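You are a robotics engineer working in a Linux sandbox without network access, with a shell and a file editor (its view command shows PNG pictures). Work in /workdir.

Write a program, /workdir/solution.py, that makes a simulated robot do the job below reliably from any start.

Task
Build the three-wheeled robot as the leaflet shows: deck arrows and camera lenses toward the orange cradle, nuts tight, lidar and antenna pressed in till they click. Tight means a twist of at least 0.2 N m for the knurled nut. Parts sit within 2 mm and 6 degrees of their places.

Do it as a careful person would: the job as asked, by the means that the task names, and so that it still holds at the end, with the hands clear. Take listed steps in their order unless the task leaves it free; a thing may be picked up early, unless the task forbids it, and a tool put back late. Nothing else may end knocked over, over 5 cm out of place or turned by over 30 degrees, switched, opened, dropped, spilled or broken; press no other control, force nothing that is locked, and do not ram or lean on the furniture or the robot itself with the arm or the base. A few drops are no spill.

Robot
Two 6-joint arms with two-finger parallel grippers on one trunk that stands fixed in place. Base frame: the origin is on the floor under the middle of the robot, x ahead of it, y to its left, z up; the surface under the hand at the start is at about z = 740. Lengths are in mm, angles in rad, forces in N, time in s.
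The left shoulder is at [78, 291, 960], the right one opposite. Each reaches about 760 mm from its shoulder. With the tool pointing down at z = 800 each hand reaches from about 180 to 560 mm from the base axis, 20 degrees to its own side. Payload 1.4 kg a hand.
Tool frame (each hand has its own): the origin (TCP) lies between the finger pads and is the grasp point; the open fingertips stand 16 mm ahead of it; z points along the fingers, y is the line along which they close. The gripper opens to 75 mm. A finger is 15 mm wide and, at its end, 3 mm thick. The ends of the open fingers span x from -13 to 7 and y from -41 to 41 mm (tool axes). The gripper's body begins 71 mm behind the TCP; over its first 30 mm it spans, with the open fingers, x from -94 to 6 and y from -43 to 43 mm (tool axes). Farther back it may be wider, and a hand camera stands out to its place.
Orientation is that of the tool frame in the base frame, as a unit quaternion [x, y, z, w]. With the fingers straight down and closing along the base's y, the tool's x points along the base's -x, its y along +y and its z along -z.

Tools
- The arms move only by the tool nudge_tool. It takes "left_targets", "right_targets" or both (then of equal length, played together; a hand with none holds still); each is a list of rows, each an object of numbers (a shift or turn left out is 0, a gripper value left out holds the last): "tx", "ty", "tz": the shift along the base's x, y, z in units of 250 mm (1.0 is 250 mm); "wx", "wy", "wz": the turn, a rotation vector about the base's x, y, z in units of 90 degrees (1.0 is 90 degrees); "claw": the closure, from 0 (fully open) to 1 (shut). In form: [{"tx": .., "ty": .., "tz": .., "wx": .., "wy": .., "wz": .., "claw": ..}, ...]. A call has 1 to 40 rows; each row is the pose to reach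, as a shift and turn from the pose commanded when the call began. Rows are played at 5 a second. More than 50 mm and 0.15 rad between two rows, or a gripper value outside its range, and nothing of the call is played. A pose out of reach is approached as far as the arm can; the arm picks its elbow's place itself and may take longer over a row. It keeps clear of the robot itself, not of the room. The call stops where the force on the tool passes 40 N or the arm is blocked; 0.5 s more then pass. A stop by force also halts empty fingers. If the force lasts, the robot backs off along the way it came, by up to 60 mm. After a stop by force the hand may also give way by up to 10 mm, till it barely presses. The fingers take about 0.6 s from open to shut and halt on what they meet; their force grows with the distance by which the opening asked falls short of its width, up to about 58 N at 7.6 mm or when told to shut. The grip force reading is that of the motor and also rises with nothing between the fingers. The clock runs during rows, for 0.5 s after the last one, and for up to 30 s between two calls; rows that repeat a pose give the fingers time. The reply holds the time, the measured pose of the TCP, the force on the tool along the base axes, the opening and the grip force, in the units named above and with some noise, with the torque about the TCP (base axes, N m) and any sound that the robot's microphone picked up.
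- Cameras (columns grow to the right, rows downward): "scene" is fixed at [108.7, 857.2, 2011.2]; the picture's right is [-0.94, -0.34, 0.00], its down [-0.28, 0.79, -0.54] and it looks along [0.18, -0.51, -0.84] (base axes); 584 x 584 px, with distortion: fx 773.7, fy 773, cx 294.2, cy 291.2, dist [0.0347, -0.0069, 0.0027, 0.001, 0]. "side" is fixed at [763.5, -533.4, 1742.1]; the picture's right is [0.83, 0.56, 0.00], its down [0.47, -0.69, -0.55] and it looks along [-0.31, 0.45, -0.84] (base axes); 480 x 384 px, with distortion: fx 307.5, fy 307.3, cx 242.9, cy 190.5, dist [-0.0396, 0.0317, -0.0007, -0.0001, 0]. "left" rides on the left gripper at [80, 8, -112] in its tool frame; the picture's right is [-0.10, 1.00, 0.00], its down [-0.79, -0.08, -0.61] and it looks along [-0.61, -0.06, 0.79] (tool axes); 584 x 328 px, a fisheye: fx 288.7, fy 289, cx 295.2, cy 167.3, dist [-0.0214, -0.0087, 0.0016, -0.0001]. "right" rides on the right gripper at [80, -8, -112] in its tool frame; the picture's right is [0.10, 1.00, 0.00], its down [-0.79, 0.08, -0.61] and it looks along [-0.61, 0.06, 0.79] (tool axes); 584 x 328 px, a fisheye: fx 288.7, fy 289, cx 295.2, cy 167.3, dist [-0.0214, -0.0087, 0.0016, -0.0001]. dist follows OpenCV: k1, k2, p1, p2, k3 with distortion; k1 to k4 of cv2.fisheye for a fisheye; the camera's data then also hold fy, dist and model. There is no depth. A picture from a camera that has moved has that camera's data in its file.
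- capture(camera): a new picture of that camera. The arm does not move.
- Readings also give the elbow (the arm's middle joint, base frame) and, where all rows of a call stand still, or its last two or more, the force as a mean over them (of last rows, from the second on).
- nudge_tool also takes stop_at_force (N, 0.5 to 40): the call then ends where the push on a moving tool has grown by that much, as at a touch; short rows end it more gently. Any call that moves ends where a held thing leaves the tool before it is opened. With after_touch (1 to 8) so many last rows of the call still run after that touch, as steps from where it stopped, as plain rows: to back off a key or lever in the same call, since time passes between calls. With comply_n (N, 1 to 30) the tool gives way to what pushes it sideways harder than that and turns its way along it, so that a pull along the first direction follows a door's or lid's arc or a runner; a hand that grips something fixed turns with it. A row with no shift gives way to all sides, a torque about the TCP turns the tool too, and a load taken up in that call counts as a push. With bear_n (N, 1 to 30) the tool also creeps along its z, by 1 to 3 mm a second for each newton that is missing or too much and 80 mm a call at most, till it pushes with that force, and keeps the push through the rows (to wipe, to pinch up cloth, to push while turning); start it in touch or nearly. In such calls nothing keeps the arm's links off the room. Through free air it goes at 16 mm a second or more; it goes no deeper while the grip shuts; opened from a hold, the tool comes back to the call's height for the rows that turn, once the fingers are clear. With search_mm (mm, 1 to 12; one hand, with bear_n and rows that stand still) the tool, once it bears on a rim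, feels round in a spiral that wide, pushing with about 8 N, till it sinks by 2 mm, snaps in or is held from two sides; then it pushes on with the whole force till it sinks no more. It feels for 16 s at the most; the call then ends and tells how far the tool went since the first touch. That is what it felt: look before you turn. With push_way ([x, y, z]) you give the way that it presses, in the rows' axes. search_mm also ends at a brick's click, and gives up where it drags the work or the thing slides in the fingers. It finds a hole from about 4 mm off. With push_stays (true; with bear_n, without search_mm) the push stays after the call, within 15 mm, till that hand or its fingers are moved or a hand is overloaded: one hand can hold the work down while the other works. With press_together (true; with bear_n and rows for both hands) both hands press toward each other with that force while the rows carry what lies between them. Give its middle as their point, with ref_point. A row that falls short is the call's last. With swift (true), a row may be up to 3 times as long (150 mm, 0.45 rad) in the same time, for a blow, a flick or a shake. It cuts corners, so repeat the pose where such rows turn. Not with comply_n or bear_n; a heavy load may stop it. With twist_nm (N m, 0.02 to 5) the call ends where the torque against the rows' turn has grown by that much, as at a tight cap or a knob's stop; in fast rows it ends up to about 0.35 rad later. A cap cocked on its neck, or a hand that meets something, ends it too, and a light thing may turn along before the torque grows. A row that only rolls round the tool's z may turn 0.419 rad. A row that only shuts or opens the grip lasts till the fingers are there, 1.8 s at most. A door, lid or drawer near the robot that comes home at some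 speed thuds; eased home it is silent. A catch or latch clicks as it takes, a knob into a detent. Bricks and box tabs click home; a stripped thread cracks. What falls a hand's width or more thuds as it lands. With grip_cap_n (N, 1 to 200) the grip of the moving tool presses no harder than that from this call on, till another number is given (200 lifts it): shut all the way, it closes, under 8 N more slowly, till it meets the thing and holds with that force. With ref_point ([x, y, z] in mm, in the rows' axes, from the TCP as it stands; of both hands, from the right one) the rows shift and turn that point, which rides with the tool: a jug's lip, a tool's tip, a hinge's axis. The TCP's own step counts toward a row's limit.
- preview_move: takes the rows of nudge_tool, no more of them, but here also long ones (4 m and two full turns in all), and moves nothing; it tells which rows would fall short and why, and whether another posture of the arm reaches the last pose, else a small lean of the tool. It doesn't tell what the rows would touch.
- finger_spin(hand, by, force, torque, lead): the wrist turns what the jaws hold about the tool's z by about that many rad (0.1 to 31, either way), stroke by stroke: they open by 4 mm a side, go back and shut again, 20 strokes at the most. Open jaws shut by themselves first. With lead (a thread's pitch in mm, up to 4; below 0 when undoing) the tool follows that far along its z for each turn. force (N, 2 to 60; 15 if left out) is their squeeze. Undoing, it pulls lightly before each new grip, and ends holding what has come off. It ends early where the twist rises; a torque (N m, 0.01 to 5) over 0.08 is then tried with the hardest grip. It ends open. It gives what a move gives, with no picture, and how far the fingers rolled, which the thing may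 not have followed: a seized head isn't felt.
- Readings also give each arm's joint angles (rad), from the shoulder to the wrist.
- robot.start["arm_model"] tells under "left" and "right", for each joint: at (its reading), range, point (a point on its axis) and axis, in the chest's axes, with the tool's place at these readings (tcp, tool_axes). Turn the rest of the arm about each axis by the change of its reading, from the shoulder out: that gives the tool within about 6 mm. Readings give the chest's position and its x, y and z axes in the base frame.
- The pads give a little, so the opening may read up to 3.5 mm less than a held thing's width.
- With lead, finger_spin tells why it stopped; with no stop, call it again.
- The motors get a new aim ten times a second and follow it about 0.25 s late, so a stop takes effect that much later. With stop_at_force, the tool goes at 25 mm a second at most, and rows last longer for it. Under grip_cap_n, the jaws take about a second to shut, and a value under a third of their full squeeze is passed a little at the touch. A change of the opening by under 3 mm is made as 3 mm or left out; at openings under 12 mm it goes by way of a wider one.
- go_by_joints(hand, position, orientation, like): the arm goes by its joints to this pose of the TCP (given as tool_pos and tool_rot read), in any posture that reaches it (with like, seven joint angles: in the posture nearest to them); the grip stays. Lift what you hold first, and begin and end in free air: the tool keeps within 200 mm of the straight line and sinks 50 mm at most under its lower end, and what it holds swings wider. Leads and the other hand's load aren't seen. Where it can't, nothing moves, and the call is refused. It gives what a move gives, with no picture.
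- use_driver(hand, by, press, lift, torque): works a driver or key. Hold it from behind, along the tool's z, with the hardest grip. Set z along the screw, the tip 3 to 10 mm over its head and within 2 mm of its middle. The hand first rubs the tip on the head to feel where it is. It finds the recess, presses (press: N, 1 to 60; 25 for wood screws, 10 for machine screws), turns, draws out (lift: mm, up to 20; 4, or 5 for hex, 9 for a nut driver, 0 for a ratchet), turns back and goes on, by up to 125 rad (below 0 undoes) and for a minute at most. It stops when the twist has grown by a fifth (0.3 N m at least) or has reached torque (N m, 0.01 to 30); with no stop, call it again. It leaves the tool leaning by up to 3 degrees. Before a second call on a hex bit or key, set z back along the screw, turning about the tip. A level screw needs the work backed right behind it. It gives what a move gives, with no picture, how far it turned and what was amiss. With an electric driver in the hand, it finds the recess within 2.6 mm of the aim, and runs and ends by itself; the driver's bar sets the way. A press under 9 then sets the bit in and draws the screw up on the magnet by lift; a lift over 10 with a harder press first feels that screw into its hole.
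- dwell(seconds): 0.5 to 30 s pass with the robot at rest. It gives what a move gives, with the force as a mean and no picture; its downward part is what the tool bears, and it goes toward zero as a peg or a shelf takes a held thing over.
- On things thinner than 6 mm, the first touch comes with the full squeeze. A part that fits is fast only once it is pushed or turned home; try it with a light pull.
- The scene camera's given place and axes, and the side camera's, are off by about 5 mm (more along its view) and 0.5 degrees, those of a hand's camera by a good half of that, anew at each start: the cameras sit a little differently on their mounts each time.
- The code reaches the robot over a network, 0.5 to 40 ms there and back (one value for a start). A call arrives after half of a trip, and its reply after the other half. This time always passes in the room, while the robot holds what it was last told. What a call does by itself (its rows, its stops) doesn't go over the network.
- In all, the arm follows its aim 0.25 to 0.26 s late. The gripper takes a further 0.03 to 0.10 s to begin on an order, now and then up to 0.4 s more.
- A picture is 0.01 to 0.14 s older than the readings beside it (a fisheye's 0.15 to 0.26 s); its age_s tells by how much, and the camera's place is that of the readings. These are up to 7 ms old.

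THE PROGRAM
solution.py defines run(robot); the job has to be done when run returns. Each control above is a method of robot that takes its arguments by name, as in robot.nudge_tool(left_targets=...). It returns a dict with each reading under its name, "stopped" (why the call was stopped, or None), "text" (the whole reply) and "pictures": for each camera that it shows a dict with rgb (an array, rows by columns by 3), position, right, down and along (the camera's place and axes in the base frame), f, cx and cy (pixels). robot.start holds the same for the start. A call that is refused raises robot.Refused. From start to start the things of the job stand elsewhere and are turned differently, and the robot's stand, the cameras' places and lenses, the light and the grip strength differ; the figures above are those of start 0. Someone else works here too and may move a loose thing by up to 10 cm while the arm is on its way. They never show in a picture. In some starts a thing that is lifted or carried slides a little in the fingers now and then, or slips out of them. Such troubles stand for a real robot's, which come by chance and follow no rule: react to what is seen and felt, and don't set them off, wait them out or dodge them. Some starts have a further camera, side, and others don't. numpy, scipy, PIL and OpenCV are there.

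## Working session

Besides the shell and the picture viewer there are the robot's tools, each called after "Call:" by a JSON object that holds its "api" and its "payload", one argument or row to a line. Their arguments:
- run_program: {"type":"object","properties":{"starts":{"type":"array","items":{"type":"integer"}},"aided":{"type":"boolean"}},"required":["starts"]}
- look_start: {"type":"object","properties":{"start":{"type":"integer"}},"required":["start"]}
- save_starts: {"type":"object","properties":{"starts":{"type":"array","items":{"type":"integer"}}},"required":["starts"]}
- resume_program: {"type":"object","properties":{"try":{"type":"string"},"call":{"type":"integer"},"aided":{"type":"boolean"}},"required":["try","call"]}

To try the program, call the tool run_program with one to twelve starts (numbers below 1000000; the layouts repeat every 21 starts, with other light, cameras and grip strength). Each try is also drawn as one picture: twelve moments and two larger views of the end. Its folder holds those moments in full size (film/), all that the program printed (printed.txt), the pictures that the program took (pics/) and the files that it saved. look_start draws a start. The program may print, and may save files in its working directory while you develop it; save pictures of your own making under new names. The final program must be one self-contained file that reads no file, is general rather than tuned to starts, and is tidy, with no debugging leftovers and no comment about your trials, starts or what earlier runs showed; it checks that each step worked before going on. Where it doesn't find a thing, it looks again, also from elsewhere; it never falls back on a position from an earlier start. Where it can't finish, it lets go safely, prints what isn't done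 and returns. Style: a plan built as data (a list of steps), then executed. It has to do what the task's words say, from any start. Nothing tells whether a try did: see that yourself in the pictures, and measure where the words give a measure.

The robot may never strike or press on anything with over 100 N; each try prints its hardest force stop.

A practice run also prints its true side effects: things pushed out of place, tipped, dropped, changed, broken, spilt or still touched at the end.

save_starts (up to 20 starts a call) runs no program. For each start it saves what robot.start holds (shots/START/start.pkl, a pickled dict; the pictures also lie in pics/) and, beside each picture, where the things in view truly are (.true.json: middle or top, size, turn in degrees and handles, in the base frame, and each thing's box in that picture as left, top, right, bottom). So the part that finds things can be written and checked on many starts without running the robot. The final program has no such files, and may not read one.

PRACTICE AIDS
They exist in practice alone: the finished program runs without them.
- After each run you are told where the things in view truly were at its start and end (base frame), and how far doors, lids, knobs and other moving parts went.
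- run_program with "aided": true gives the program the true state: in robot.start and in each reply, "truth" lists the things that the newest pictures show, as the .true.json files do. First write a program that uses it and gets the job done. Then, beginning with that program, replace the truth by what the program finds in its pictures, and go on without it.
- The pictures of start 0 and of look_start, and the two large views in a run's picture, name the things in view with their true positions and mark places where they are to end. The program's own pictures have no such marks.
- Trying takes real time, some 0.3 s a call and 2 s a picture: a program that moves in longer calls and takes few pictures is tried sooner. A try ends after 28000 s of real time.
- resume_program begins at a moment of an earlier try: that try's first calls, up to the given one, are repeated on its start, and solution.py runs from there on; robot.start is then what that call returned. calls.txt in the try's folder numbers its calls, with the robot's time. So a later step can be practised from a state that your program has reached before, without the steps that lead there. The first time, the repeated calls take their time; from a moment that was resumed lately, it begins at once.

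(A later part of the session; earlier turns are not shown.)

View /workdir/runs/034_start13/film.png

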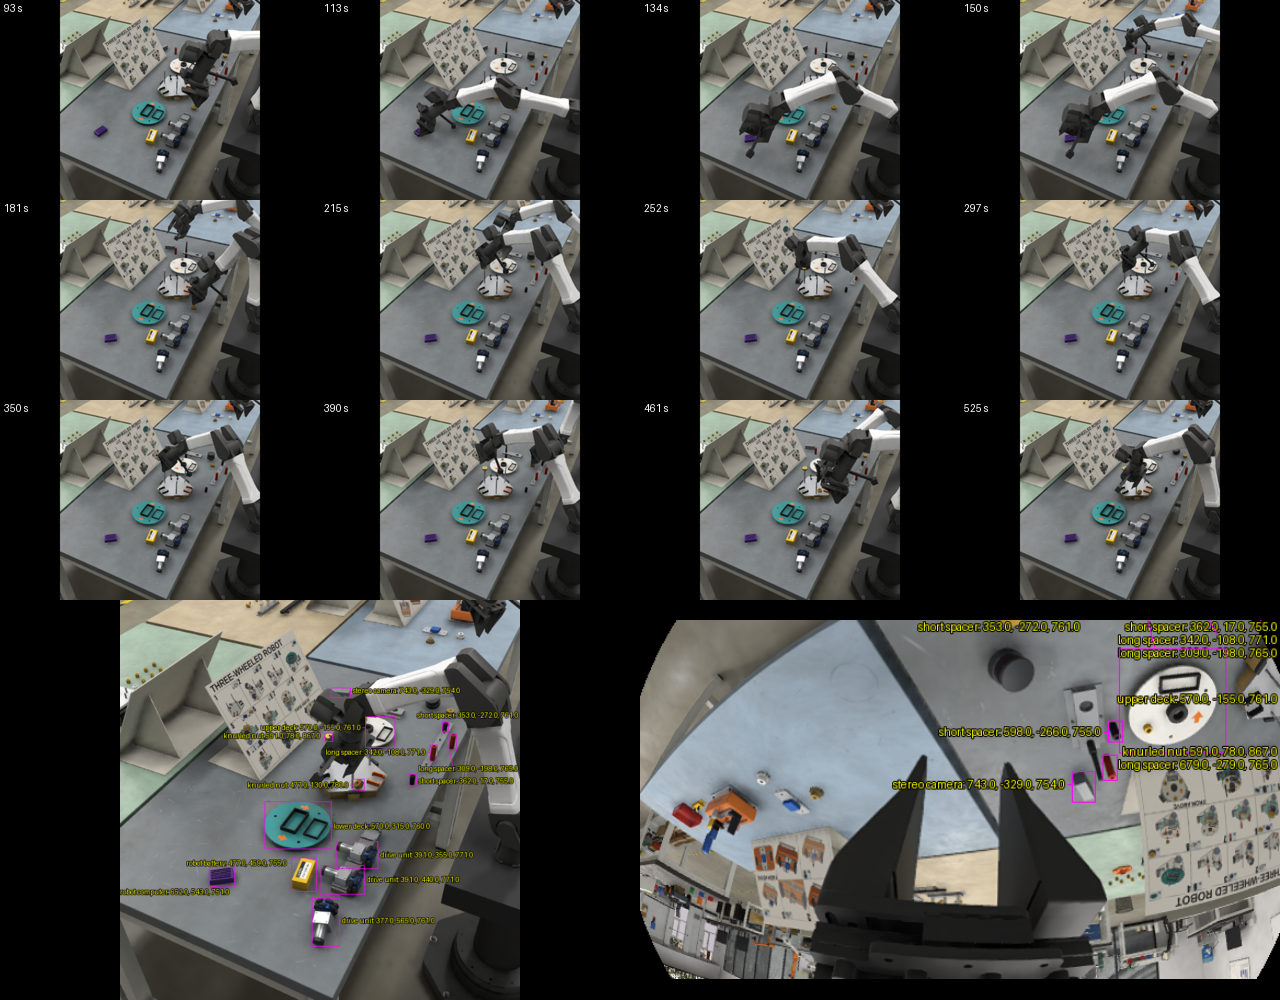

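```bash
cd /workdir && W=230 ./n 034 "  swing" | awk '/STEP 13/,/verify/; /STEP 14/,0' | grep -v "plan\|File\|\^\|try\|raise\|note" | head -70
```

```text
[110 58s] === STEP 13
[110 58s] move left 26.20 True [588.98 79.44 864.71] [-29.09 24.49 140.69 -13.65 -25.59 -38.21] [-23.13 49.45 62.51 31.94 -4.32 -6.66]
[118 67s] pick miss [ 0.72 -1.48 -0.7 0.29 0.07 0.22] above 18.88 opening 42.20
[120 68s] gripped 25.40 26.20 53.20
[123 73s] see (0.89) 1.41 0.85
[126 79s] see (0.88) 0.23 0.87
[131 88s] see (0.85 0.74) 1.16 0.76
[132 90s] approach [-2.75 -0.71 0.2 -0.86 -3.19 0. ] lean [-1. -3.69 0. ]
[133 91s] rub 0 [-3.18 0.32 -0.06 -0.86 -3.07 0. ] swing 7 lag [ 0.64 1.87 -0.62 0.84 -0.12 -0.01]
[134 92s] rub 1 [-2.93 -0.66 -0.05 -0.81 -3.02 0. ] swing 7.00 lag [-0.37 1.79 -0.63 0.64 -0.01 0.01]
[135 94s] rub 2 [-2.64 0.51 -0.27 -0.79 -2.98 0. ] swing 8.81 lag [ 0.83 1.76 -0.66 0.54 -0.02 -0.01]
[136 96s] rub 3 [-2.76 -0.78 0.15 -0.87 -2.98 0. ] swing 10.54 lag [-0.72 1.95 -0.9 0.54 -0.13 0.1 ]
[137 98s] rub 4 [-2.02 5.95 -0.02 -0.88 -3.03 0. ] swing 12.22 lag [ 0.6 1.7 -0.89 0.55 -0.23 0.01]
[138 100s] rub 5 [-1.3 -1.08 -0.52 -0.92 -3.01 0. ] swing 11.73 lag [-0.76 1.64 -0.79 0.48 -0.23 0.09]
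[139 102s] rub 6 [-0.54 1.67 -0.7 -1.12 -2.97 0. ] swing 11.12 lag [ 0.83 1.69 -0.74 0.48 -0.54 -0.01]
[140 104s] rub 7 [-0.61 -1.58 -3.6 -0.8 -2.86 0. ] swing 12.22 lag [-0.73 1.5 -0.85 0.55 0.06 0.01]
[141 106s] rub 8 [ 0.13 3. -6.78 -0.78 -2.63 0. ] swing 13.12 lag [ 0.98 1.44 -0.65 0.53 -0.24 -0.01]
[147 114s] verify 0.83 [ 0.05 0.11 0.54 0.21 0.34 -0. ] 0.84 [ 0. 0.12 0.65 0.21 0.46 -0. ]
[234 282s] === STEP 14
[234 282s] move right 26.20 True [492.83 139.44 864.7 ] [ 21.14 22.14 149.3 -27.68 30.05 34.05] [43.91 47.6 67.07 21.48 -9.61 -9.77]
[237 287s] relocate (lidar) ([ 442.13 -321.29 739.54])
[243 299s] move right 26.20 True [492.95 138.35 864.69] [ 17.42 22.34 154.09 -38.92 19.47 19.67] [49.33 48.74 65.23 23.47 15.27 16. ]
[252 313s] pick miss [ 0.92 0.45 0.54 -0.1 0.25 -0.21] above 19.00 opening 42.20
[254 316s] gripped 25.70 26.20 52.60
[257 322s] see (0.87) 0.70 0.85
[257 322s] see (0.87) 0.81 0.85
[257 322s] see (0.86) 0.79 0.84
[261 337s] see (0.83) 0.20 0.83
[261 337s] see (0.83) 0.38 0.82
[261 337s] see (0.83) 0.36 0.82
[266 350s] see (0.84 0.80) 1.55 0.77
[267 355s] approach [-8.67 -1.73 -2.86 1.11 -1.85 0. ] lean [ 2.58 -2.81 -0. ]
[268 359s] rub 0 [-9.95 0.48 -7.21 0.58 -1.38 0. ] swing 7 lag [ 0.58 1.36 -1. 0.46 -0.13 -0.01]
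[274 368s] verify 0.00 [ 0. -0. 0. 0. -0. 0.] 0.00 [ 0. -0. 0. 0. -0. 0.]
[278 381s] verify 0.00 [-0. -0. 0. 0. -0. 0.] 0.00 [-0. -0. 0. 0. -0. 0.]
[281 388s] verify 0.00 [-0. -0. 0. 0. -0. 0.] 0.19 [ 12. 4.15 67.38 -25.06 -37.38 -0.01]
[281 388s] relocate (nut) ([480.02 133.53 797.28])
[287 403s] TROUBLE the nut does not sit right
[288 408s] move right 26.20 True [492.07 137.77 864.66] [42.69 50.62 86.88 -2.01 -8.71 -8.66] [ 43.86 47.83 66.75 21.67 -10.03 -10.01]
[295 423s] pick miss [ 1.54 0.11 0.86 -0.09 0.05 0.08] above 16.11 opening 33.20
[297 426s] gripped 25.70 26.20 53.30
[300 432s] see (0.00) 0.00 0.30
[300 432s] see (0.00) 0.00 0.30
[300 433s] see (0.00) 0.00 0.30
[303 441s] see (0.00) 0.00 0.30
[303 441s] see (0.00) 0.00 0.30
[303 442s] see (0.00) 0.00 0.30
[308 459s] see (0.00 0.67) 0.74 0.46
[308 459s] see (0.67 0.00) 0.74 0.46
[308 460s] see (0.00 0.68) 1.03 0.46
[308 460s] see (0.68 0.00) 1.03 0.46
[308 460s] see (0.00 0.70) 1.58 0.46
[308 461s] see (0.58 0.00) 3.76 0.33
[309 466s] approach [-2.19 0.42 5.61 2.54 -2.96 -0. ] lean [ 2.6 -2.8 -0. ]
[310 468s] rub 0 [-5.63 1.92 -5.58 1.5 -1.85 -0. ] swing 7 lag [ 0.24 1.17 -0.69 0.56 0.09 -0.01]
[316 477s] verify 0.00 [-0. 0. 0. 0. -0. -0.] 0.00 [-0. 0. 0. 0. -0. -0.]
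[320 490s] verify 0.00 [-0. 0. 0. 0. -0. -0.] 0.15 [ -0.33 3.72 -38.18 -3.04 -2.51 0. ]
[323 500s] verify 0.00 [ 0. 0. 0. 0. -0. -0.] 0.17 [ 18.9 -0.76 94.99 -47.64 -33.04 0.01]
[323 500s] relocate (nut) ([473. 138.46 769.71])
[329 516s] TROUBLE the nut does not sit right
[329 516s] Traceback (most recent call last):
<run_path>.Trouble: the nut could not be fitted
```

```bash
cd /workdir && cat tmp/q2.py; cat tmp/rt.py; cat src/e_search.py
```

```text
import pickle,sys,glob,numpy as np
d=sorted(glob.glob(f'runs/{sys.argv[1]}*'))[-1]
log=pickle.load(open(d+'/tape.pkl','rb')); h=sys.argv[2]
for a in sys.argv[3:]:
  lo,hi=map(int,a.split('-'))
  for i in range(lo,hi+1):
    name,kw,r,dt=log[i]
    if name!='capture': print(i,name[:5],len(kw.get(h+'_targets',[])),r.get(h+'_tool_pos'),'F',r.get(h+'_force'),'M',r.get(h+'_ft_torque'),r.get(h+'_gripper_width'))
import pickle,sys,glob,numpy as np
d=sorted(glob.glob(f'runs/{sys.argv[1]}*'))[-1]
log=pickle.load(open(d+'/tape.pkl','rb'))
a,b=int(sys.argv[2]),int(sys.argv[3]); step=int(sys.argv[4]) if len(sys.argv)>4 else 1
last=0; acc=[]
for i,(name,kw,r,dt) in enumerate(log):
    t=r.get('t',last)
    if a<=i<b:
        rows=max([len(v) for k,v in kw.items() if k.endswith('targets')] or [0])
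        acc.append((t-last,dt,name=='capture',dt*(name=='capture')))
        if step==1: print(i,name[:7],rows,'sim %.2f real %.1f'%(t-last,dt),'ratio %.1f'%(dt/max(t-last,.01)), 'j6',r.get('right_joint angles',[0]*7)[6])
        elif len(acc)==step:
            s=np.sum(acc,0); print(i,'sim %.0f real %.0f pics %d pic-time %.0f ratio %.2f'%(s[0],s[1],s[2],s[3],(s[1]-s[3])/s[0])); acc=[]
    last=t
# ---------------------------------------------------------------- finding bodies

class Canvas:
    """A picture, with how well the bodies known so far explain each of its pixels."""

    def __init__(self, sight, picture, skip=None):
        self.picture, self.shades, self.skip = picture, shades(picture.tones), skip
        self.grid = np.stack(np.meshgrid(*(np.arange(0.5, n, 2) for n in picture.size)), -1)
        self.rays = picture.rays(self.grid)
        self.shown = picture.shows(self.grid)
        self.layers = np.dstack([self.shades, np.zeros(self.shades.shape[:2], np.float32)])
        self.depth = np.zeros(self.shown.shape, np.float32)
        self.bench = np.zeros(self.shown.shape, bool)
        self.paint(sight)

    def paint(self, sight, body=None):
        """Works out what to expect, all over or round one body."""
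        self.camera = sight.where(self.picture)
        low, high = np.zeros(2, int), np.array(self.shown.shape[::-1])
        if body:
            pixels = self.picture.pixels(carry(inverse(self.camera) @ sight.where(body), body.shape.edge_points)) / 2
            low, high = np.maximum(low, pixels.min(0).astype(int) - 4), np.minimum(high, pixels.max(0).astype(int) + 5)
        if (high <= low).any():
            return
        part, full = np.s_[low[1]:high[1], low[0]:high[0]], np.s_[2 * low[1]:2 * high[1], 2 * low[0]:2 * high[0]]
        rays = self.rays.reshape(*self.shown.shape, 3)[part]
        depth, material, normal = sight.cast(self.picture, rays.reshape(-1, 3), self.skip)
        depth, material = depth.reshape(rays.shape[:2]), material.reshape(rays.shape[:2])
        self.depth[part] = cv2.erode(depth.astype(np.float32), np.ones((3, 3))) * self.shown[part]
        self.bench[part] = ~np.isin(material, [MATERIAL[name] for name in ("unknown", "gripper", "paper")])
        seen = self.shades[full]
        expected = np.dstack([shades(lit(material, normal[:, 2].reshape(depth.shape))), material]).astype(np.float32)
        expected = np.pad(expected.repeat(2, 0).repeat(2, 1), ((2, 2), (2, 2), (0, 0)), "edge")
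        beside = [expected[i:i + seen.shape[0], j:j + seen.shape[1]] for i, j in ((2, 2), (0, 0), (0, 4), (4, 0), (4, 4))]
        best = explained(seen, beside[0][..., :3], beside[0][..., 3].astype(int))
        for other in beside[1:]:
            differs = abs(other - beside[0]).max(2) > 0.1
            best[differs] = np.maximum(best[differs], explained(seen[differs], other[differs, :3], other[differs, 3].astype(int)))
        self.layers[full + (3,)] = best

    def clues(self, material):
        """Lines of sight, to what is known there, of the pixels that look like this material and are not explained; and weights."""
        layers = self.layers[:2 * self.shown.shape[0]:2, :2 * self.shown.shape[1]:2]
        best = np.max([likeness(layers[..., :3], shades(lit(material, np.array(upness))), material) for upness in (0.0, 1.0)], 0)
        gain = np.clip(best - layers[..., 3] - 1, 0, 3) * (self.bench & (self.depth > 60))
        index = np.flatnonzero(gain)
        depth = self.depth.ravel()[index]
        return self.rays[index] @ self.camera[:3, :3].T * depth[:, None], gain.ravel()[index] * depth / self.picture.focal[0]

    def gains(self, shape, frames, count):
        """For each pose of the shape, the gain in log likelihood over the pixels that it would cover, and their number.

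        The fewer points of its skin are used, the rougher the poses are taken to be, and the less a mismatch costs.
        """
        relative = (inverse(self.camera) @ frames).astype(np.float32)
        out = np.zeros((2, len(frames)))
        middles = relative[:, :3, :3] @ shape.middle + relative[:, :3, 3]
        reach = 1.3 * shape.radius * self.picture.focal[0] / norm(middles, axis=1)
        near = np.flatnonzero(self.picture.shows(self.picture.pixels(middles), -reach[:, None], False))
        if len(near):
            turned = np.swapaxes(relative[near, :3, :3], 1, 2)
            points = shape.skin[:count].astype(np.float32) @ turned + relative[near, None, :3, 3]
            depth, pixels = norm(points, axis=2), self.picture.pixels(points)
            facing = -(shape.skin_normals[:count].astype(np.float32) @ turned * points).sum(2) / depth
            free = cv2.remap(self.depth, *np.moveaxis(pixels / 2 - 0.25, 2, 0).astype(np.float32), cv2.INTER_NEAREST)
            area = np.maximum(facing, 0) * (free > depth - 12) * (self.picture.focal[0] / np.maximum(depth, 250)) ** 2
            area *= shape.skin_areas(count)
            seen, material = sample(self.layers, pixels), shape.skin_materials[:count]
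            expected = shades(lit(material, frames[near, 2, :3] @ shape.skin_normals[:count].T))
            gain = np.clip(likeness(seen[..., :3], expected, material) - seen[..., 3], -min(4, count / 40), 6)
            out[:, near] = (gain * area).sum(1), area.sum(1)
        return out

    def align(self, sight, body, cov):
        """The twist, of those that this covariance allows, that best lays the body on its colours."""
        frame, root, random = sight.where(body), np.linalg.cholesky(cov), sight.random

        def merit(crowd):
            gain, area = self.gains(body.shape, twisted(frame, crowd @ root.T), 250)
            return gain - 0.02 * np.median(area) * (crowd ** 2).sum(1)

        crowd = random.normal(size=(500, 6)) * random.uniform(0.5, 1.6, (500, 1))
        crowd = crowd[np.argsort(-merit(crowd))[:60]]
        for _ in range(24):
            a, b, c = (random.permutation(crowd) for _ in range(3))
            crowd = np.vstack([crowd, a + random.uniform(0.2, 0.9, (60, 1)) * (b - c)])
            crowd = crowd[np.argsort(-merit(crowd))[:60]]
        return root @ crowd[0]


class Search:
    """Looks for bodies in several pictures at once, by trying poses against the colours that are still unexplained."""

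    def __init__(self, sight, pictures, hints=None):
        self.sight, self.random, self.hints = sight, sight.random, hints or {}
        self.canvases = [Canvas(sight, picture) for picture in pictures]

    def merit(self, kind, frames, count):
        """Gain of each pose, in which a tilt or a place above the bench counts a little against it, and gain per pixel."""
        gain, area = sum(canvas.gains(SHAPES[kind], frames, count) for canvas in self.canvases)
        lift = self.lift(kind, frames)
        tilt = np.arccos(np.clip(frames[:, 2, :3] @ KINDS[kind].stances[:, 2, :3].T, -1, 1)).min(1)
        doubt = 0.02 * np.minimum(lift, 4) + 0.002 * lift + 0.05 * (tilt / KINDS[kind].tilts) ** 2
        inside = self.sight.on_bench(frames[:, :3, 3], -30)
        return np.where(inside, gain - np.minimum(abs(gain), 10000) * doubt, -np.inf), gain / np.maximum(area, 1)

    @staticmethod
    def lift(kind, frames):
        return (frames[:, 2, :3] @ SHAPES[kind].corners.T).min(1) + frames[:, 2, 3] - BENCH

    def guesses(self, kind, material, count, stances):
        """Poses that put a point of this material on an unexplained pixel of its colour."""
        shape = SHAPES[kind]
        clues = [canvas.clues(material) for canvas in self.canvases]
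        weights = np.concatenate([weight for _, weight in clues]).astype(float)
        if not len(weights):
            return np.zeros((0, 4, 4))
        pick = self.random.choice(len(weights), count, p=weights / weights.sum())
        ways = np.vstack([way for way, _ in clues])[pick]
        origins = np.repeat([canvas.camera[:3, 3] for canvas in self.canvases], [len(way) for way, _ in clues], 0)[pick]
        frames = turn("z", KINDS[kind].swing * self.random.uniform(-1, 1, count)) @ self.random.choice(stances, count)
        raised = self.random.exponential(8 if len(stances) < 4 else 30, count) * (self.random.random(count) < 0.3)
        beneath = np.clip((origins + ways)[:, 2] - BENCH, 0, STUD_TOP) * (self.random.random(count) < 0.5 * bool(self.hints))
        frames[:, 2, 3] = KINDS[kind].raised * np.where(beneath > 12, beneath, raised) - self.lift(kind, frames)
        ways = unit(ways)
        choices = self.random.choice(np.flatnonzero(shape.skin_materials == material), (count, 4))
        facing = np.einsum("nij,nkj,ni->nk", frames[:, :3, :3], shape.skin_normals[choices], ways)
        points = np.einsum("nij,nj->ni", frames[:, :3, :3], shape.skin[choices[np.arange(count), facing.argmin(1)]])
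        run = (frames[:, 2, 3] + points[:, 2] - origins[:, 2]) / np.minimum(ways[:, 2], -0.05)
        frames[:, :2, 3] = (origins + ways * run[:, None] - points)[:, :2]
        return frames

    def shaken(self, kind, frames, size, count):
        """So many poses near each of these, the first being the pose itself."""
        shape, known = SHAPES[kind], KINDS[kind]
        sigma = np.array([shape.radius, shape.radius, 25 * known.raised, 5 * known.tilts, 5 * known.tilts, 1.5]) * size
        twists = self.random.normal(size=(len(frames), count, 6)) * sigma * (self.random.random((len(frames), count, 6)) < 0.6)
        twists[:, 0] = 0
        twists, frames = twists.reshape(-1, 6), frames.repeat(count, 0)
        out = self.turned(kind, frames, spin(twists[:, 3:]))
        out[:, :3, 3] += twists[:, :3]
        lift = self.lift(kind, out)
        out[:, 2, 3] -= np.where((lift < 0) | (self.random.random(len(out)) < 0.2) & twists.any(1), lift, 0)
        return out

    @staticmethod
    def turned(kind, frames, rotations):
        middle = SHAPES[kind].middle
        turned = rotations @ frames[..., :3, :3]
        return pose(turned, frames[..., :3, 3] + (frames[..., :3, :3] - turned) @ middle)

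    def refined(self, kind, frames, rounds):
        for keep, size, count in rounds:
            tried = self.shaken(kind, frames[:keep], size, 28)
            merit = self.merit(kind, tried, count)[0].reshape(-1, 28)
            frames = tried.reshape(-1, 28, 4, 4)[np.arange(len(merit)), merit.argmax(1)][np.argsort(-merit.max(1))]
        return frames

    def distinct(self, kind, frames, apart, angle, count):
        """The first few of these poses that differ from all before them in place or, turns that don't matter aside, in angle."""
        chosen = frames[:1]
        for frame in frames[1:]:
            likeness = np.einsum("nij,kij->nk", chosen[:, :3, :3], (frame @ KINDS[kind].turns)[:, :3, :3]).max(1)
            near = norm(chosen[:, :3, 3] - frame[:3, 3], axis=1) < apart
            if len(chosen) < count and not (near & (likeness > 1 + 2 * np.cos(angle))).any():
                chosen = np.concatenate([chosen, frame[None]])
        return chosen

    def candidates(self, kind, tumbled=False, barred=()):
        """The likeliest few poses of one more body of this kind, each with its gain in all and per pixel."""
        known, radius = KINDS[kind], SHAPES[kind].radius
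        stances, areas = np.concatenate([known.stances, TUMBLES]) if tumbled else known.stances, SHAPES[kind].material_areas
        materials = np.flatnonzero((areas > 0.08 * areas.max()) & (np.arange(len(areas)) != MATERIAL["unknown"]))
        frames = np.concatenate([*(self.guesses(kind, material, 1400 // len(materials), stances) for material in materials),
                                 self.hints.get(kind, np.zeros((0, 4, 4)))])
        for place in barred:
            frames = frames[norm(frames[:, :3, 3] - place, axis=1) > 1.5 * radius]
        if not len(frames):
            return []
        frames = self.distinct(kind, frames[np.argsort(-self.merit(kind, frames, 48)[0])[:300]], radius, 0.9, 18)
        frames = self.refined(kind, frames, [(18, 0.25, 64), (14, 0.15, 96)])
        frames = self.refined(kind, self.distinct(kind, frames, radius / 2, 0.4, 6), [(6, 0.1, 128), (6, 0.05, 200)])
        if len(known.turns) < len(ROUND):
            turns, first = turn("z", np.linspace(-1, 1, 90) * known.swing), frames[0, :3, :3]
            around = np.concatenate([self.turned(kind, frames[:1], axes @ turns[:, :3, :3] @ axes.T) for axes in (np.eye(3), first)])
            around = around[np.argsort(-self.merit(kind, around, 400)[0])]
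            frames = np.concatenate([frames[:4], self.distinct(kind, around, radius, 0.4, 4)])
        frames = self.refined(kind, frames, [(8, 0.06, 300), (6, 0.04, 400)])
        frames = self.refined(kind, self.distinct(kind, frames, radius / 2, 0.4, 4), [(4, 0.025, 400), (4, 0.015, 400)])
        return [found for found in zip(frames, *self.merit(kind, frames, 700)) if found[1] > 40 and found[2] > 0.1]

    def fitted(self, kind, frame, most):
        """Adds a body and fits it to the pictures that show it best; gives it with the share of its edges that they show."""
        known, size = KINDS[kind], 2 + SHAPES[kind].radius / 40
        tilt = np.degrees(known.tilts)
        body = self.sight.add(kind, frame, spread(size, size, 0.1 + 3 * known.raised, tilt, tilt, 4))
        areas = np.array([canvas.gains(body.shape, frame[None], 100)[1, 0] for canvas in self.canvases])
        shares = [self.sight.fit(self.canvases[k].picture, body, 0.33) for k in np.argsort(-areas)[:most] if areas[k] > 15]
        shares = [share for share in shares if share is not None]
        return body, sum(shares) / (len(shares) + 0.2)

    def find(self, kind):
        """Adds the body of this kind whose colours and edges are likeliest to the belief; None if there is no likely one."""
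        sight, barred = self.sight, []
        for attempt in range(3):
            tried = []
            for frame, gain, per_pixel in self.candidates(kind, attempt == 1, barred if attempt == 2 else ()):
                before = sight.belief.copy()
                body, share = self.fitted(kind, frame, 4)
                tried.append((share + 0.1 * np.log(gain), share, sight.where(body)))
                note("  candidate", kind, frame[:3, 3], gain, per_pixel, share)  #dbg
                barred.append(frame[:3, 3])
                sight.forget(body)
                sight.belief = before
                if share > 0.66:
                    break
            _, share, frame = max(tried, key=lambda trial: trial[0], default=(0, 0, None))
            if share > 0.36:
                body, _ = self.fitted(kind, frame, 8)
                for canvas in self.canvases:
                    canvas.paint(sight, body)
                return body
        return None
```

```bash
cd /workdir && cat src/d_vision.py
```

```text
# ---------------------------------------------------------------- pictures

class Picture:
    """One picture with its lens, and with what the arms hid from it."""

    def __init__(self, camera, data):
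        self.camera, self.rgb = camera, np.asarray(data["rgb"])
        self.focal = np.array([data["f"], data.get("fy", data["f"])])
        self.centre = np.array([data["cx"], data["cy"]])
        self.fisheye = data.get("model") == "fisheye"
        self.dist = np.asarray(data.get("dist", np.zeros(5)), float)
        u, _, v = np.linalg.svd(np.array([data["right"], data["down"], data["along"]], float).T)
        self.read_pose = pose(u @ v, data["position"])
        self.size = np.array(self.rgb.shape[1::-1])
        self.tones = self.posture = None
        self.fingers, self.hands, self.links = [], [], np.zeros((0, 4))

    def balance(self, bench_colour):
        smooth = cv2.GaussianBlur(self.rgb.astype(np.float32), (0, 0), 0.6)
        self.tones = (smooth / bench_colour @ TO_TONES).astype(np.float32)

    def pixels(self, points):
        """Pixels of points that are given in the camera's frame."""
        k = self.dist
        if self.fisheye:
            off = np.hypot(points[..., 0], points[..., 1]) + 1e-9
            angle = np.minimum(np.arctan2(off, points[..., 2]), 1.4)
            flat = points[..., :2] * (angle * np.polyval([*k[3::-1], 1], angle ** 2) / off)[..., None]
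        else:
            x, y = (np.clip(points[..., i] / np.maximum(points[..., 2], 1e-3), -1.3, 1.3) for i in (0, 1))
            r2 = x * x + y * y
            gain = np.polyval([k[4], k[1], k[0], 1], r2)
            flat = np.stack([x * gain + 2 * k[2] * x * y + k[3] * (r2 + 2 * x * x),
                             y * gain + k[2] * (r2 + 2 * y * y) + 2 * k[3] * x * y], -1)
        return flat * self.focal + self.centre

    def rays(self, pixels):
        matrix = np.array([[self.focal[0], 0, self.centre[0]], [0, self.focal[1], self.centre[1]], [0, 0, 1]])
        undo = cv2.fisheye.undistortPoints if self.fisheye else cv2.undistortPoints
        flat = undo(np.ascontiguousarray(pixels, float).reshape(-1, 1, 2), matrix, self.dist)[:, 0]
        return unit(np.c_[flat, np.ones(len(flat))])

    def shows(self, pixels, border=3, vignette=True):
        inside = ((pixels > border) & (pixels < self.size - 1 - border)).all(-1)
        if self.fisheye and vignette:
            inside &= norm((pixels - self.centre) / self.focal, axis=-1) < 0.98
        return inside


def sample(image, pixels):
    """The image's values at a two-dimensional array of pixels."""
    pixels = np.asarray(pixels, np.float32)
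    return cv2.remap(image, pixels[..., 0], pixels[..., 1], cv2.INTER_LINEAR, borderMode=cv2.BORDER_REPLICATE)


def explained(seen, expected, material):
    """Like likeness, but a face may also lie in shadow, or something unknown may cover it."""
    plain = (material == MATERIAL["bench"]) | (material == MATERIAL["fixture"])
    dimmed = expected - np.where(plain, 0.24, 0.45)[..., None].astype(np.float32) * np.array([1, 0, 0], np.float32)
    shadow = np.where(plain, MATERIAL["shadow"], material)
    anything = 2.6 - 8 * (abs(seen[..., 1]) + abs(seen[..., 2])).clip(0, 0.3)
    return np.maximum(np.maximum(likeness(seen, expected, material), likeness(seen, dimmed, shadow) - 1), anything)


# ---------------------------------------------------------------- what is known, and how well

# How far the joints truly are from their readings, as mean and spread in degrees: a fixed zero, sag for
# each N m of load, play against the last motion, and a rest that follows no rule.
JOINT_ERRORS = {
    "zero": ((0, 0, 0, 0, 0, 0), (0.6, 0.6, 0.7, 2.6, 2.2, 2.6)),
    "sag": ((0, 0.03, 0, 0.7, 1.0, 0), (0, 0.04, 0.08, 0.3, 0.6, 0)),
    "play": ((-0.15, -0.04, -0.03, -0.25, -0.1, -0.25), (0.07, 0.07, 0.07, 0.2, 0.1, 0.15)),
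    "rest": ((0, 0, 0, 0, 0, 0), (0.08, 0.08, 0.1, 0.25, 0.15, 0.15)),
}
EDGE_COUNT, EDGE_NOISE = 30, 0.45
GRAIN = 0.65  # Close up, edges are measured in steps of this length, and not in pixels.


class Belief:
    """A Kalman filter over named blocks of six numbers, each a pose or a plain vector."""

    def __init__(self):
        self.values, self.slots, self.cov = {}, {}, np.zeros((0, 0))

    def copy(self):
        twin = Belief()
        twin.values, twin.slots, twin.cov = dict(self.values), dict(self.slots), self.cov.copy()
        return twin

    def span(self, name):
        return slice(6 * self.slots[name], 6 * self.slots[name] + 6)

    def put(self, name, value, cov, follows=None):
        """(Re)defines a block whose error is noise of this covariance plus a linear map of other blocks' errors."""
        if name not in self.slots:
            self.slots[name] = min(set(range(len(self.slots) + 1)) - set(self.slots.values()))
            self.cov = np.pad(self.cov, (0, max(0, 6 * self.slots[name] + 6 - len(self.cov))))
        mapping = self.matrix(follows or {})
        cross, span = mapping @ self.cov, self.span(name)
        self.cov[span], self.cov[:, span] = cross, cross.T
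        self.cov[span, span] = cross @ mapping.T + cov
        self.values[name] = value

    def loosen(self, name, cov):
        self.cov[self.span(name), self.span(name)] += cov

    def drop(self, name):
        self.slots.pop(name, None)
        self.values.pop(name, None)

    def matrix(self, parts):
        out = np.zeros((6, len(self.cov)))
        for name, part in parts.items():
            out[:, self.span(name)] += part
        return out

    def observe(self, matrix, surprise, noise):
        """Takes in a measurement of a linear map of the error."""
        cross = self.cov @ matrix.T
        gain = cross @ np.linalg.inv(matrix @ cross + noise)
        self.values = self.stepped(self.values, gain @ surprise)
        self.cov -= gain @ cross.T

    def stepped(self, values, step):
        return {name: twisted(value, step[self.span(name)]) if value.ndim == 2 else value + step[self.span(name)]
                for name, value in values.items()}


@dataclass(eq=False)
class Body:
    """A rigid thing. Its pose is a block of the belief, in the base frame or in that of the hand that holds it."""
    kind: str
    shape: Shape
    hand: str = None
    seated: bool = False

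    @property
    def name(self):
        return KINDS[self.kind].name


@dataclass
class Posture:
    """An arm as it was read, and the factors by which the blocks of its error model turn its joints."""
    hand: str
    joints: np.ndarray
    tool: np.ndarray
    factors: dict


@dataclass
class Edges:
    """Points on a body's visible edges, with the edges found across each of them in a picture."""
    index: np.ndarray
    pixels: np.ndarray
    normals: np.ndarray
    slopes: np.ndarray
    steps: np.ndarray
    filters: np.ndarray
    trust: np.ndarray
    offsets: np.ndarray = None
    scores: np.ndarray = None


class Sight:
    """Keeps the belief about arms, cameras and bodies, and corrects it from pictures."""

    def __init__(self):
        self.belief, self.bodies, self.postures, self.openings = Belief(), [], {}, {}
        self.bench_colours, self.station = {}, shift(470, 0, BENCH)
        self.random = np.random.default_rng(1)
        self.fingers = {}
        for hand in HANDS:
            for block, (mean, sigma) in JOINT_ERRORS.items():
                self.belief.put((hand, block), radians(mean), np.diag(radians(sigma) ** 2))
            self.belief.put((hand, "base"), pose(at=arm_base(hand)) @ turn("y", radians(-0.85)), spread(8, 8, 3, 0.4, 0.5, 0.1))
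            self.belief.put((hand, "mount"), np.eye(4), spread(1.8, 1.8, 3.5, 0.25, 0.25, 0.25))
            self.fingers[hand] = [Body(kind, SHAPES[kind], hand) for kind in ("finger+", "finger-", "palm")]
        self.add("trunk", np.eye(4), np.zeros((6, 6)))

    # ---- arms and cameras

    def read(self, hand, joints, opening):
        """Takes in an arm's readings. The part of its error that follows no rule fades as its joints move."""
        old = self.postures.get(hand)
        play = np.zeros(6)
        if old:
            travel = joints - old.joints
            travel *= abs(travel) > 0.0015
            play = np.clip(old.factors[hand, "play"] + travel / 0.004, -1, 1)
            keep = np.exp(-abs(travel) / 0.25 - norm(travel) / 1.0 - 0.05 * (travel != 0))
            block = hand, "rest"
            self.belief.put(block, self.belief.values[block] * keep,
                            np.diag(radians(JOINT_ERRORS["rest"][1]) ** 2 * (1 - keep ** 2)), {block: np.diag(keep)})
        self.postures[hand] = Posture(hand, joints, tool_at(hand, joints), self.factors(hand, joints, play))
        self.openings[hand] = opening
        for body, side in zip(self.fingers[hand], (0.5, -0.5, 0)):
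            self.belief.put(body, shift(y=side * opening), spread(0.1, 0.3, 0.1, 0.02, 0.02, 0.02))

    @staticmethod
    def factors(hand, joints, play):
        return {(hand, "zero"): np.ones(6), (hand, "sag"): gravity_load(hand, joints),
                (hand, "play"): play, (hand, "rest"): np.ones(6)}

    def joint_error(self, factors):
        return sum(self.belief.values[block] * factor for block, factor in factors.items())

    def take(self, camera, data):
        picture = Picture(camera, data)
        if camera in HANDS:
            now = self.postures[camera]
            rest = camera, "rest"
            self.belief.put(picture, self.belief.values[rest], np.diag(radians([0.02] * 6) ** 2), {rest: np.eye(6)})
            factors = {picture if block == rest else block: factor for block, factor in now.factors.items()}
            picture.posture = Posture(camera, now.joints, picture.read_pose, factors)
            picture.fingers = [(body.shape, inverse(picture.read_pose) @ now.tool @ self.belief.values[body])
                               for body in self.fingers[camera]]
        elif camera not in self.belief.values:
            self.belief.put(camera, np.eye(4), spread(5, 5, 8, 0.5, 0.5, 0.5))
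        others = [hand for hand in HANDS if hand != camera]
        picture.hands = [(body.shape, self.where(body)) for hand in others for body in self.fingers[hand]]
        picture.links = np.vstack([link_balls(hand, self.joints(hand)) for hand in others])
        picture.balance(self.bench_colour(picture))
        return picture

    def bench_colour(self, picture):
        pixels = np.stack(np.meshgrid(*(np.arange(6, n, 12) for n in picture.size)), -1).reshape(-1, 2)
        pixels = pixels[picture.shows(pixels)]
        _, material, _ = self.cast(picture, picture.rays(pixels))
        colours = picture.rgb[pixels[:, 1], pixels[:, 0]][material == MATERIAL["bench"]].astype(float)
        if len(colours) > 40:
            level = colours.sum(1)
            middling = (level >= np.percentile(level, 35)) & (level <= np.percentile(level, 70))
            self.bench_colours[picture.camera] = np.median(colours[middling], axis=0) + 1
        return self.bench_colours.get(picture.camera, np.full(3, 125.0))

    def true_frame(self, posture, local=np.eye(4)):
        """Where a frame that rides on the tool truly is, and how that depends on the blocks."""
        joints = posture.joints + self.joint_error(posture.factors)
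        frame = tool_at(posture.hand, joints) @ inverse(tool_at(posture.hand, posture.joints)) @ posture.tool
        stand, base = self.stand(posture.hand), (posture.hand, "base")
        slopes = twist_axes(stand) @ jacobian(posture.hand, joints, (frame @ local)[:3, 3])
        parts = {block: slopes * factor for block, factor in posture.factors.items()}
        return stand @ frame, {**parts, base: twist_at((stand @ frame @ local - self.belief.values[base])[:3, 3])}

    def stand(self, hand):
        """Takes poses from where the arm should stand to where it does."""
        return self.belief.values[hand, "base"] @ pose(at=-arm_base(hand))

    def joints(self, hand):
        """The arm's true joint angles."""
        return self.postures[hand].joints + self.joint_error(self.postures[hand].factors)

    def linked(self, thing):
        """Pose of a body or of a picture's camera in the base frame, and its slopes by the blocks."""
        if isinstance(thing, Picture):
            block = (thing.camera, "mount") if thing.posture else thing.camera
            local = self.belief.values[block]
            parent, parts = self.true_frame(thing.posture, local) if thing.posture else (thing.read_pose, {})
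        else:
            block, local = thing, self.belief.values[thing]
            parent, parts = self.true_frame(self.postures[thing.hand], local) if thing.hand else (np.eye(4), {})
        return parent @ local, {**parts, block: twist_axes(parent)}

    def where(self, thing):
        return self.linked(thing)[0]

    def tool(self, hand):
        return self.true_frame(self.postures[hand])[0]

    def relation(self, body, other):
        """Matrix from the belief's error to the body's twist against another thing, about the body's origin."""
        (frame, parts), (other_frame, other_parts) = self.linked(body), self.linked(other)
        offset = frame[:3, 3] - other_frame[:3, 3]
        return self.belief.matrix(parts) - twist_at(offset) @ self.belief.matrix(other_parts)

    # ---- bodies

    def add(self, kind, frame, cov, follows=None):
        body = Body(kind, SHAPES[kind])
        self.bodies.append(body)
        self.belief.put(body, frame, cov, follows)
        return body

    def forget(self, thing):
        self.belief.drop(thing)
        if thing in self.bodies:
            self.bodies.remove(thing)

    def attach(self, body, hand, grasp):
        """The pads centre a part and turn it square to them; along them it stays as it was."""
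        slip = twist_between(np.eye(4), inverse(self.tool(hand)) @ self.where(body) @ grasp) * (1, 0, 1, 0, 1, 0)
        body.hand = hand
        self.belief.put(body, twisted(np.eye(4), slip) @ inverse(grasp), np.zeros((6, 6)))
        self.loosen_grip(body, spread(1.2, 0.4, 1.2, 1.5, 2, 1.5))

    def loosen_grip(self, body, cov):
        lever = twist_at(self.belief.values[body][:3, 3])
        self.belief.loosen(body, lever @ cov @ lever.T)

    def release(self, body, cov):
        frame, parts = self.linked(body)
        body.hand = None
        self.belief.put(body, frame, cov, parts)

    def tie(self, body, base, frame, cov):
        """Takes the body to be at this frame, give or take the covariance, and to share the errors of the base."""
        base_frame, parts = self.linked(base)
        lever = twist_at(frame[:3, 3] - base_frame[:3, 3])
        self.belief.put(body, frame, cov, {block: lever @ part for block, part in parts.items()})

    def nudge(self, bodies, step, cov):
        """Takes these bodies to have moved as one by this step, give or take a twist about the first."""
        origin, levers = self.where(bodies[0])[:3, 3], np.zeros((len(self.belief.cov), 6))
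        for body in bodies:
            levers[self.belief.span(body)] = twist_at(self.where(body)[:3, 3] - origin)
            self.belief.values[body] = pose(at=step) @ self.belief.values[body]
        self.belief.cov += levers @ cov @ levers.T

    def on_bench(self, points, margin=5):
        spot = carry(inverse(self.station), points)[..., :2]
        return ((spot > BENCH_AREA[0] + margin) & (spot < BENCH_AREA[1] - margin)).all(-1)

    def cast(self, picture, rays, skip=None):
        """Depth, material and normal that each ray of the picture should meet."""
        camera = self.where(picture)
        origin, ways = camera[:3, 3], rays @ camera[:3, :3].T
        depth = np.where(ways[:, 2] < -0.01, (BENCH - origin[2]) / np.minimum(ways[:, 2], -0.01), 1e5)
        spots = origin + ways * depth[:, None]
        beside_trunk = (spots[:, 0] < 205) & (abs(spots[:, 1]) < 460)
        material = np.select([~self.on_bench(spots), beside_trunk], [MATERIAL["unknown"], MATERIAL["gloom"]], MATERIAL["bench"])
        normal = np.tile(UP, (len(rays), 1))
        toward = picture.links[:, :3] - origin
        along = ways @ toward.T
        covered = (((toward ** 2).sum(1) - along ** 2 < (picture.links[:, 3] + 12) ** 2) & (along > 0)).any(1)
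        depth[covered], material[covered] = 1, MATERIAL["unknown"]
        scene = [(body.shape, self.where(body)) for body in self.bodies if body is not skip] + picture.hands
        if picture.posture:
            unmounted = camera @ inverse(self.belief.values[picture.camera, "mount"])
            scene += [(shape, unmounted @ local) for shape, local in picture.fingers]
        for shape, frame in scene:
            toward = carry(frame, shape.middle) - origin
            along = ways @ toward
            near = np.flatnonzero((toward @ toward - along ** 2 < shape.radius ** 2) & (along > -shape.radius))
            if len(near):
                far, stuff, facing = shape.hit(carry(inverse(frame), origin), ways[near] @ frame[:3, :3])
                closer = far < depth[near]
                near = near[closer]
                depth[near], material[near], normal[near] = far[closer], stuff[closer], facing[closer] @ frame[:3, :3].T
        return depth, material, normal

    def presence(self, picture, body):
        """How much better the picture's colours agree with the body than with its absence, and over how many pixels."""
        shape, frame, camera = body.shape, self.where(body), self.where(picture)
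        relative = inverse(camera) @ frame
        points = carry(relative, shape.skin)
        rays, depth, pixels = unit(points), norm(points, axis=1), picture.pixels(points)
        facing = -(shape.skin_normals @ relative[:3, :3].T * rays).sum(1)
        seen = np.flatnonzero((facing > 0.1) & picture.shows(pixels))
        if len(seen):
            seen = seen[self.cast(picture, rays[seen])[0] > depth[seen] - 2]
        if not len(seen):
            return 0.0, 0.0
        found = shades(sample(picture.tones, pixels[None, seen])[0])
        _, behind, normal = self.cast(picture, rays[seen], body)
        material = shape.skin_materials[seen]
        gain = (likeness(found, shades(lit(material, shape.skin_normals[seen] @ frame[2, :3])), material)
                - explained(found, shades(lit(behind, normal[:, 2])), behind))
        area = shape.skin_areas()[seen] * facing[seen] * (picture.focal[0] / depth[seen]) ** 2
        return np.clip(gain, -4, 6) @ area / area.sum(), area.sum()

    # ---- fitting a body to a picture

    def edges(self, picture, body, most=320):
        """The body's edges that the picture should show, with the step in tones that is expected across each."""
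        shape, frame, camera = body.shape, self.where(body), self.where(picture)
        relative = inverse(camera) @ frame
        toward = shape.edge_points - inverse(relative)[:3, 3]
        front = [(faces * toward).sum(1) < 0 for faces in shape.edge_faces]
        index = np.flatnonzero(np.where(shape.edge_round, front[0] != front[1], front[0] | front[1]))
        points = carry(relative, shape.edge_points[index])
        pixels = picture.pixels(points)
        ways = picture.pixels(points + 0.2 * shape.edge_ways[index] @ relative[:3, :3].T) - pixels
        seen = np.flatnonzero(picture.shows(pixels) & (norm(ways, axis=1) * norm(points, axis=1) > 0.05 * picture.focal[0]))
        grain = np.clip(GRAIN * picture.focal[0] / norm(points, axis=1), 1, 3)[:, None]
        cells = np.c_[pixels[seen] // (2.5 * np.median(grain)), np.arctan2(ways[seen, 1], ways[seen, 0]) % np.pi // 0.8]
        seen = seen[np.unique(cells, axis=0, return_index=True)[1]]
        seen = self.random.permutation(seen)[:3 * most]
        if len(seen):
            seen = seen[self.cast(picture, unit(points[seen]))[0] > norm(points[seen], axis=1) - 0.7][:int(1.4 * most)]
        if len(seen) < 6:
            return None
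        index, points, pixels, grain = index[seen], points[seen], pixels[seen], grain[seen]
        normals = unit(ways[seen])[:, ::-1] * (1, -1) * grain
        beside = pixels + np.array([-1.6, -0.3, 0.3, 1.6])[:, None, None] * normals
        depth, material, facing = (a.reshape(4, len(seen), *a.shape[1:]) for a in self.cast(picture, picture.rays(beside)))
        tones = lit(material, facing[..., 2])
        steps = tones[2] - tones[1]
        varies = np.hypot(*(MATERIAL_TABLE[material[1:3], 3] * tones[1:3, :, 0] + 0.05))
        filters = steps / np.c_[varies, [0.12] * len(seen), [0.12] * len(seen)] ** 2
        trust = np.sqrt((filters * steps).sum(1))
        trust[(material == MATERIAL["rubber"]).any(0)] *= 0.3
        real = (material[1] != material[2]) | ((facing[1] * facing[2]).sum(1) < 0.8) | (abs(depth[1] - depth[2]) > 6)
        clutter = norm(tones[0] - tones[1], axis=1) + norm(tones[3] - tones[2], axis=1)
        usable = real & (clutter < 0.6 * norm(steps, axis=1) + 0.05)
        gripper = material == MATERIAL["gripper"]
        usable &= gripper[1] != gripper[2] if body.kind.startswith("finger") else ~gripper.any(0)
        gradient = np.stack([(picture.pixels(points + 0.1 * way) - pixels) * 10 for way in camera[:3, :3]], -1)
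        gradient = (gradient * normals[..., None]).sum(1) / grain ** 2
        slopes = np.c_[gradient, np.cross(carry(camera, points) - frame[:3, 3], gradient)]
        keep = np.flatnonzero(usable)[:most]
        if len(keep) < 6:
            return None
        return Edges(*(a[keep] for a in (index, pixels, normals, slopes, steps, filters, trust)))

    @staticmethod
    def search(picture, edges, reach):
        """Finds the likeliest few edges across each point."""
        offsets = np.arange(-reach - 1.5, reach + 1.6, 0.5)
        line = edges.pixels[:, None] + offsets[:, None] * edges.normals[:, None]
        along = (edges.normals[:, ::-1] * (1, -1))[:, None]
        profile = sum(sample(picture.tones, line + k * along) for k in (-1, 0, 1)) / 3
        change = profile[:, 4:] - profile[:, :-4]
        sure = edges.trust > 0.9
        expected = np.maximum((edges.filters * edges.steps).sum(1), 1e-6)
        response = np.where(sure[:, None], (change * edges.filters[:, None]).sum(2) / (0.5 * expected[:, None]),
                            abs(change[..., 0]) / 0.2)
        before, middle, after = response[:, :-2], response[:, 1:-1], response[:, 2:]
        peak = (middle > before) & (middle >= after) & (middle > 0.12) & picture.shows(line[:, 3:-3], 1)
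        exact = offsets[3:-3] + 0.25 * (after - before) / np.maximum(2 * middle - before - after, 1e-6)
        score = np.where(peak, np.tanh(1.6 * middle), 0)
        best = np.argsort(-score / (1 + (exact / (1.5 * reach)) ** 2), axis=1)[:, :3 if reach < 8 else 5]
        edges.offsets = np.clip(np.take_along_axis(exact, best, 1), -99, 99)
        edges.scores = np.take_along_axis(score, best, 1)

    def match(self, edges, cov, reach):
        """The twist that best lays the edges on those found: information, its gradient and the share matched."""
        weight = np.clip(edges.trust / 2, 0.25, 1)
        weight *= min(1, EDGE_COUNT / weight.sum())
        root = np.linalg.cholesky(cov)
        slopes = edges.slopes @ root

        def agree(guesses, width):
            misses = edges.offsets - (guesses @ slopes.T)[..., None]
            fits = edges.scores / (1 + (misses / width) ** 2) ** 2
            best = fits.argmax(-1)[..., None]
            fits, misses = (np.take_along_axis(a, best, -1)[..., 0] for a in (fits, misses))
            return fits * weight, misses, 2 * fits @ weight - (guesses ** 2).sum(1) / 2

        guesses = np.zeros((1, 6))
        if reach > 6:
            tried = self.random.normal(size=(40 * int(reach), 6))
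            guesses = np.vstack([guesses, tried[np.argsort(-agree(tried, max(2, reach / 6))[2])[:int(reach)]]])
        for width in np.r_[np.geomspace(max(2.5, reach / 5), 1.3, 8), 1.3, 1.3]:
            fits, misses, _ = agree(guesses, width)
            fits = fits / (EDGE_NOISE * width / 1.3) ** 2
            guesses = guesses + np.linalg.solve(np.einsum("gn,ni,nj->gij", fits, slopes, slopes, optimize=True) + np.eye(6),
                                                ((fits * misses) @ slopes - guesses)[..., None])[..., 0]
        fits, misses, merit = agree(guesses, 1.3)
        best = merit.argmax()
        share = agree(guesses[best:best + 1], 2.0)[0].sum() / weight.sum()
        weighted = edges.slopes.T * fits[best] / EDGE_NOISE ** 2
        return weighted @ edges.slopes, weighted @ (misses[best] + slopes @ guesses[best]), share

    def fit(self, picture, body, least=0.45):
        """Corrects the belief by the body's edges in the picture, if at least that share of them is found.

        Gives the share, 0 if it is less, and None where the picture shows too little of the body.
        """
        belief = self.belief
        prior, step, slack = belief.values, np.zeros(len(belief.cov)), np.inf
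        for _ in range(5):
            edges = self.edges(picture, body)
            if edges is None:
                belief.values = prior
                return None
            relation = self.relation(body, picture)
            cross = belief.cov @ relation.T
            cov, done = relation @ cross + spread(0.02, 0.02, 0.02, 0.01, 0.01, 0.01), relation @ step
            unsure = np.sqrt(np.percentile(((edges.slopes @ cov) * edges.slopes).sum(1), 80))
            if min(slack, unsure) > 7:
                step, slack = cross @ np.linalg.solve(cov, Canvas(self, picture, body).align(self, body, cov)), 4
                belief.values = belief.stepped(prior, step)
                continue
            slack = min(slack, unsure)
            reach = np.ceil(2.8 * slack + 2.5)
            self.search(picture, edges, reach)
            information, gradient, share = self.match(edges, cov * (slack / unsure) ** 2, reach)
            gain = cross @ np.linalg.inv(np.eye(6) + information @ cov)
            step, slack = gain @ (gradient + information @ done), 1.2
            belief.values = belief.stepped(prior, step)
            if np.percentile(abs(edges.slopes @ (relation @ step - done)), 90) < 1.2:
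                break
        if not body.kind.startswith("finger"): note("   fit", picture.camera, body.kind, share, len(edges.index), self.presence(picture, body), "moved", relation @ step * np.repeat([1, 57.3], 3), "sd", np.sqrt(np.diag(cov)) * np.repeat([1, 57.3], 3))  #dbg
        if share < least:
            belief.values = prior
            return 0.0
        belief.cov -= gain @ information @ cross.T
        belief.cov = (belief.cov + belief.cov.T) / 2
        return share
```

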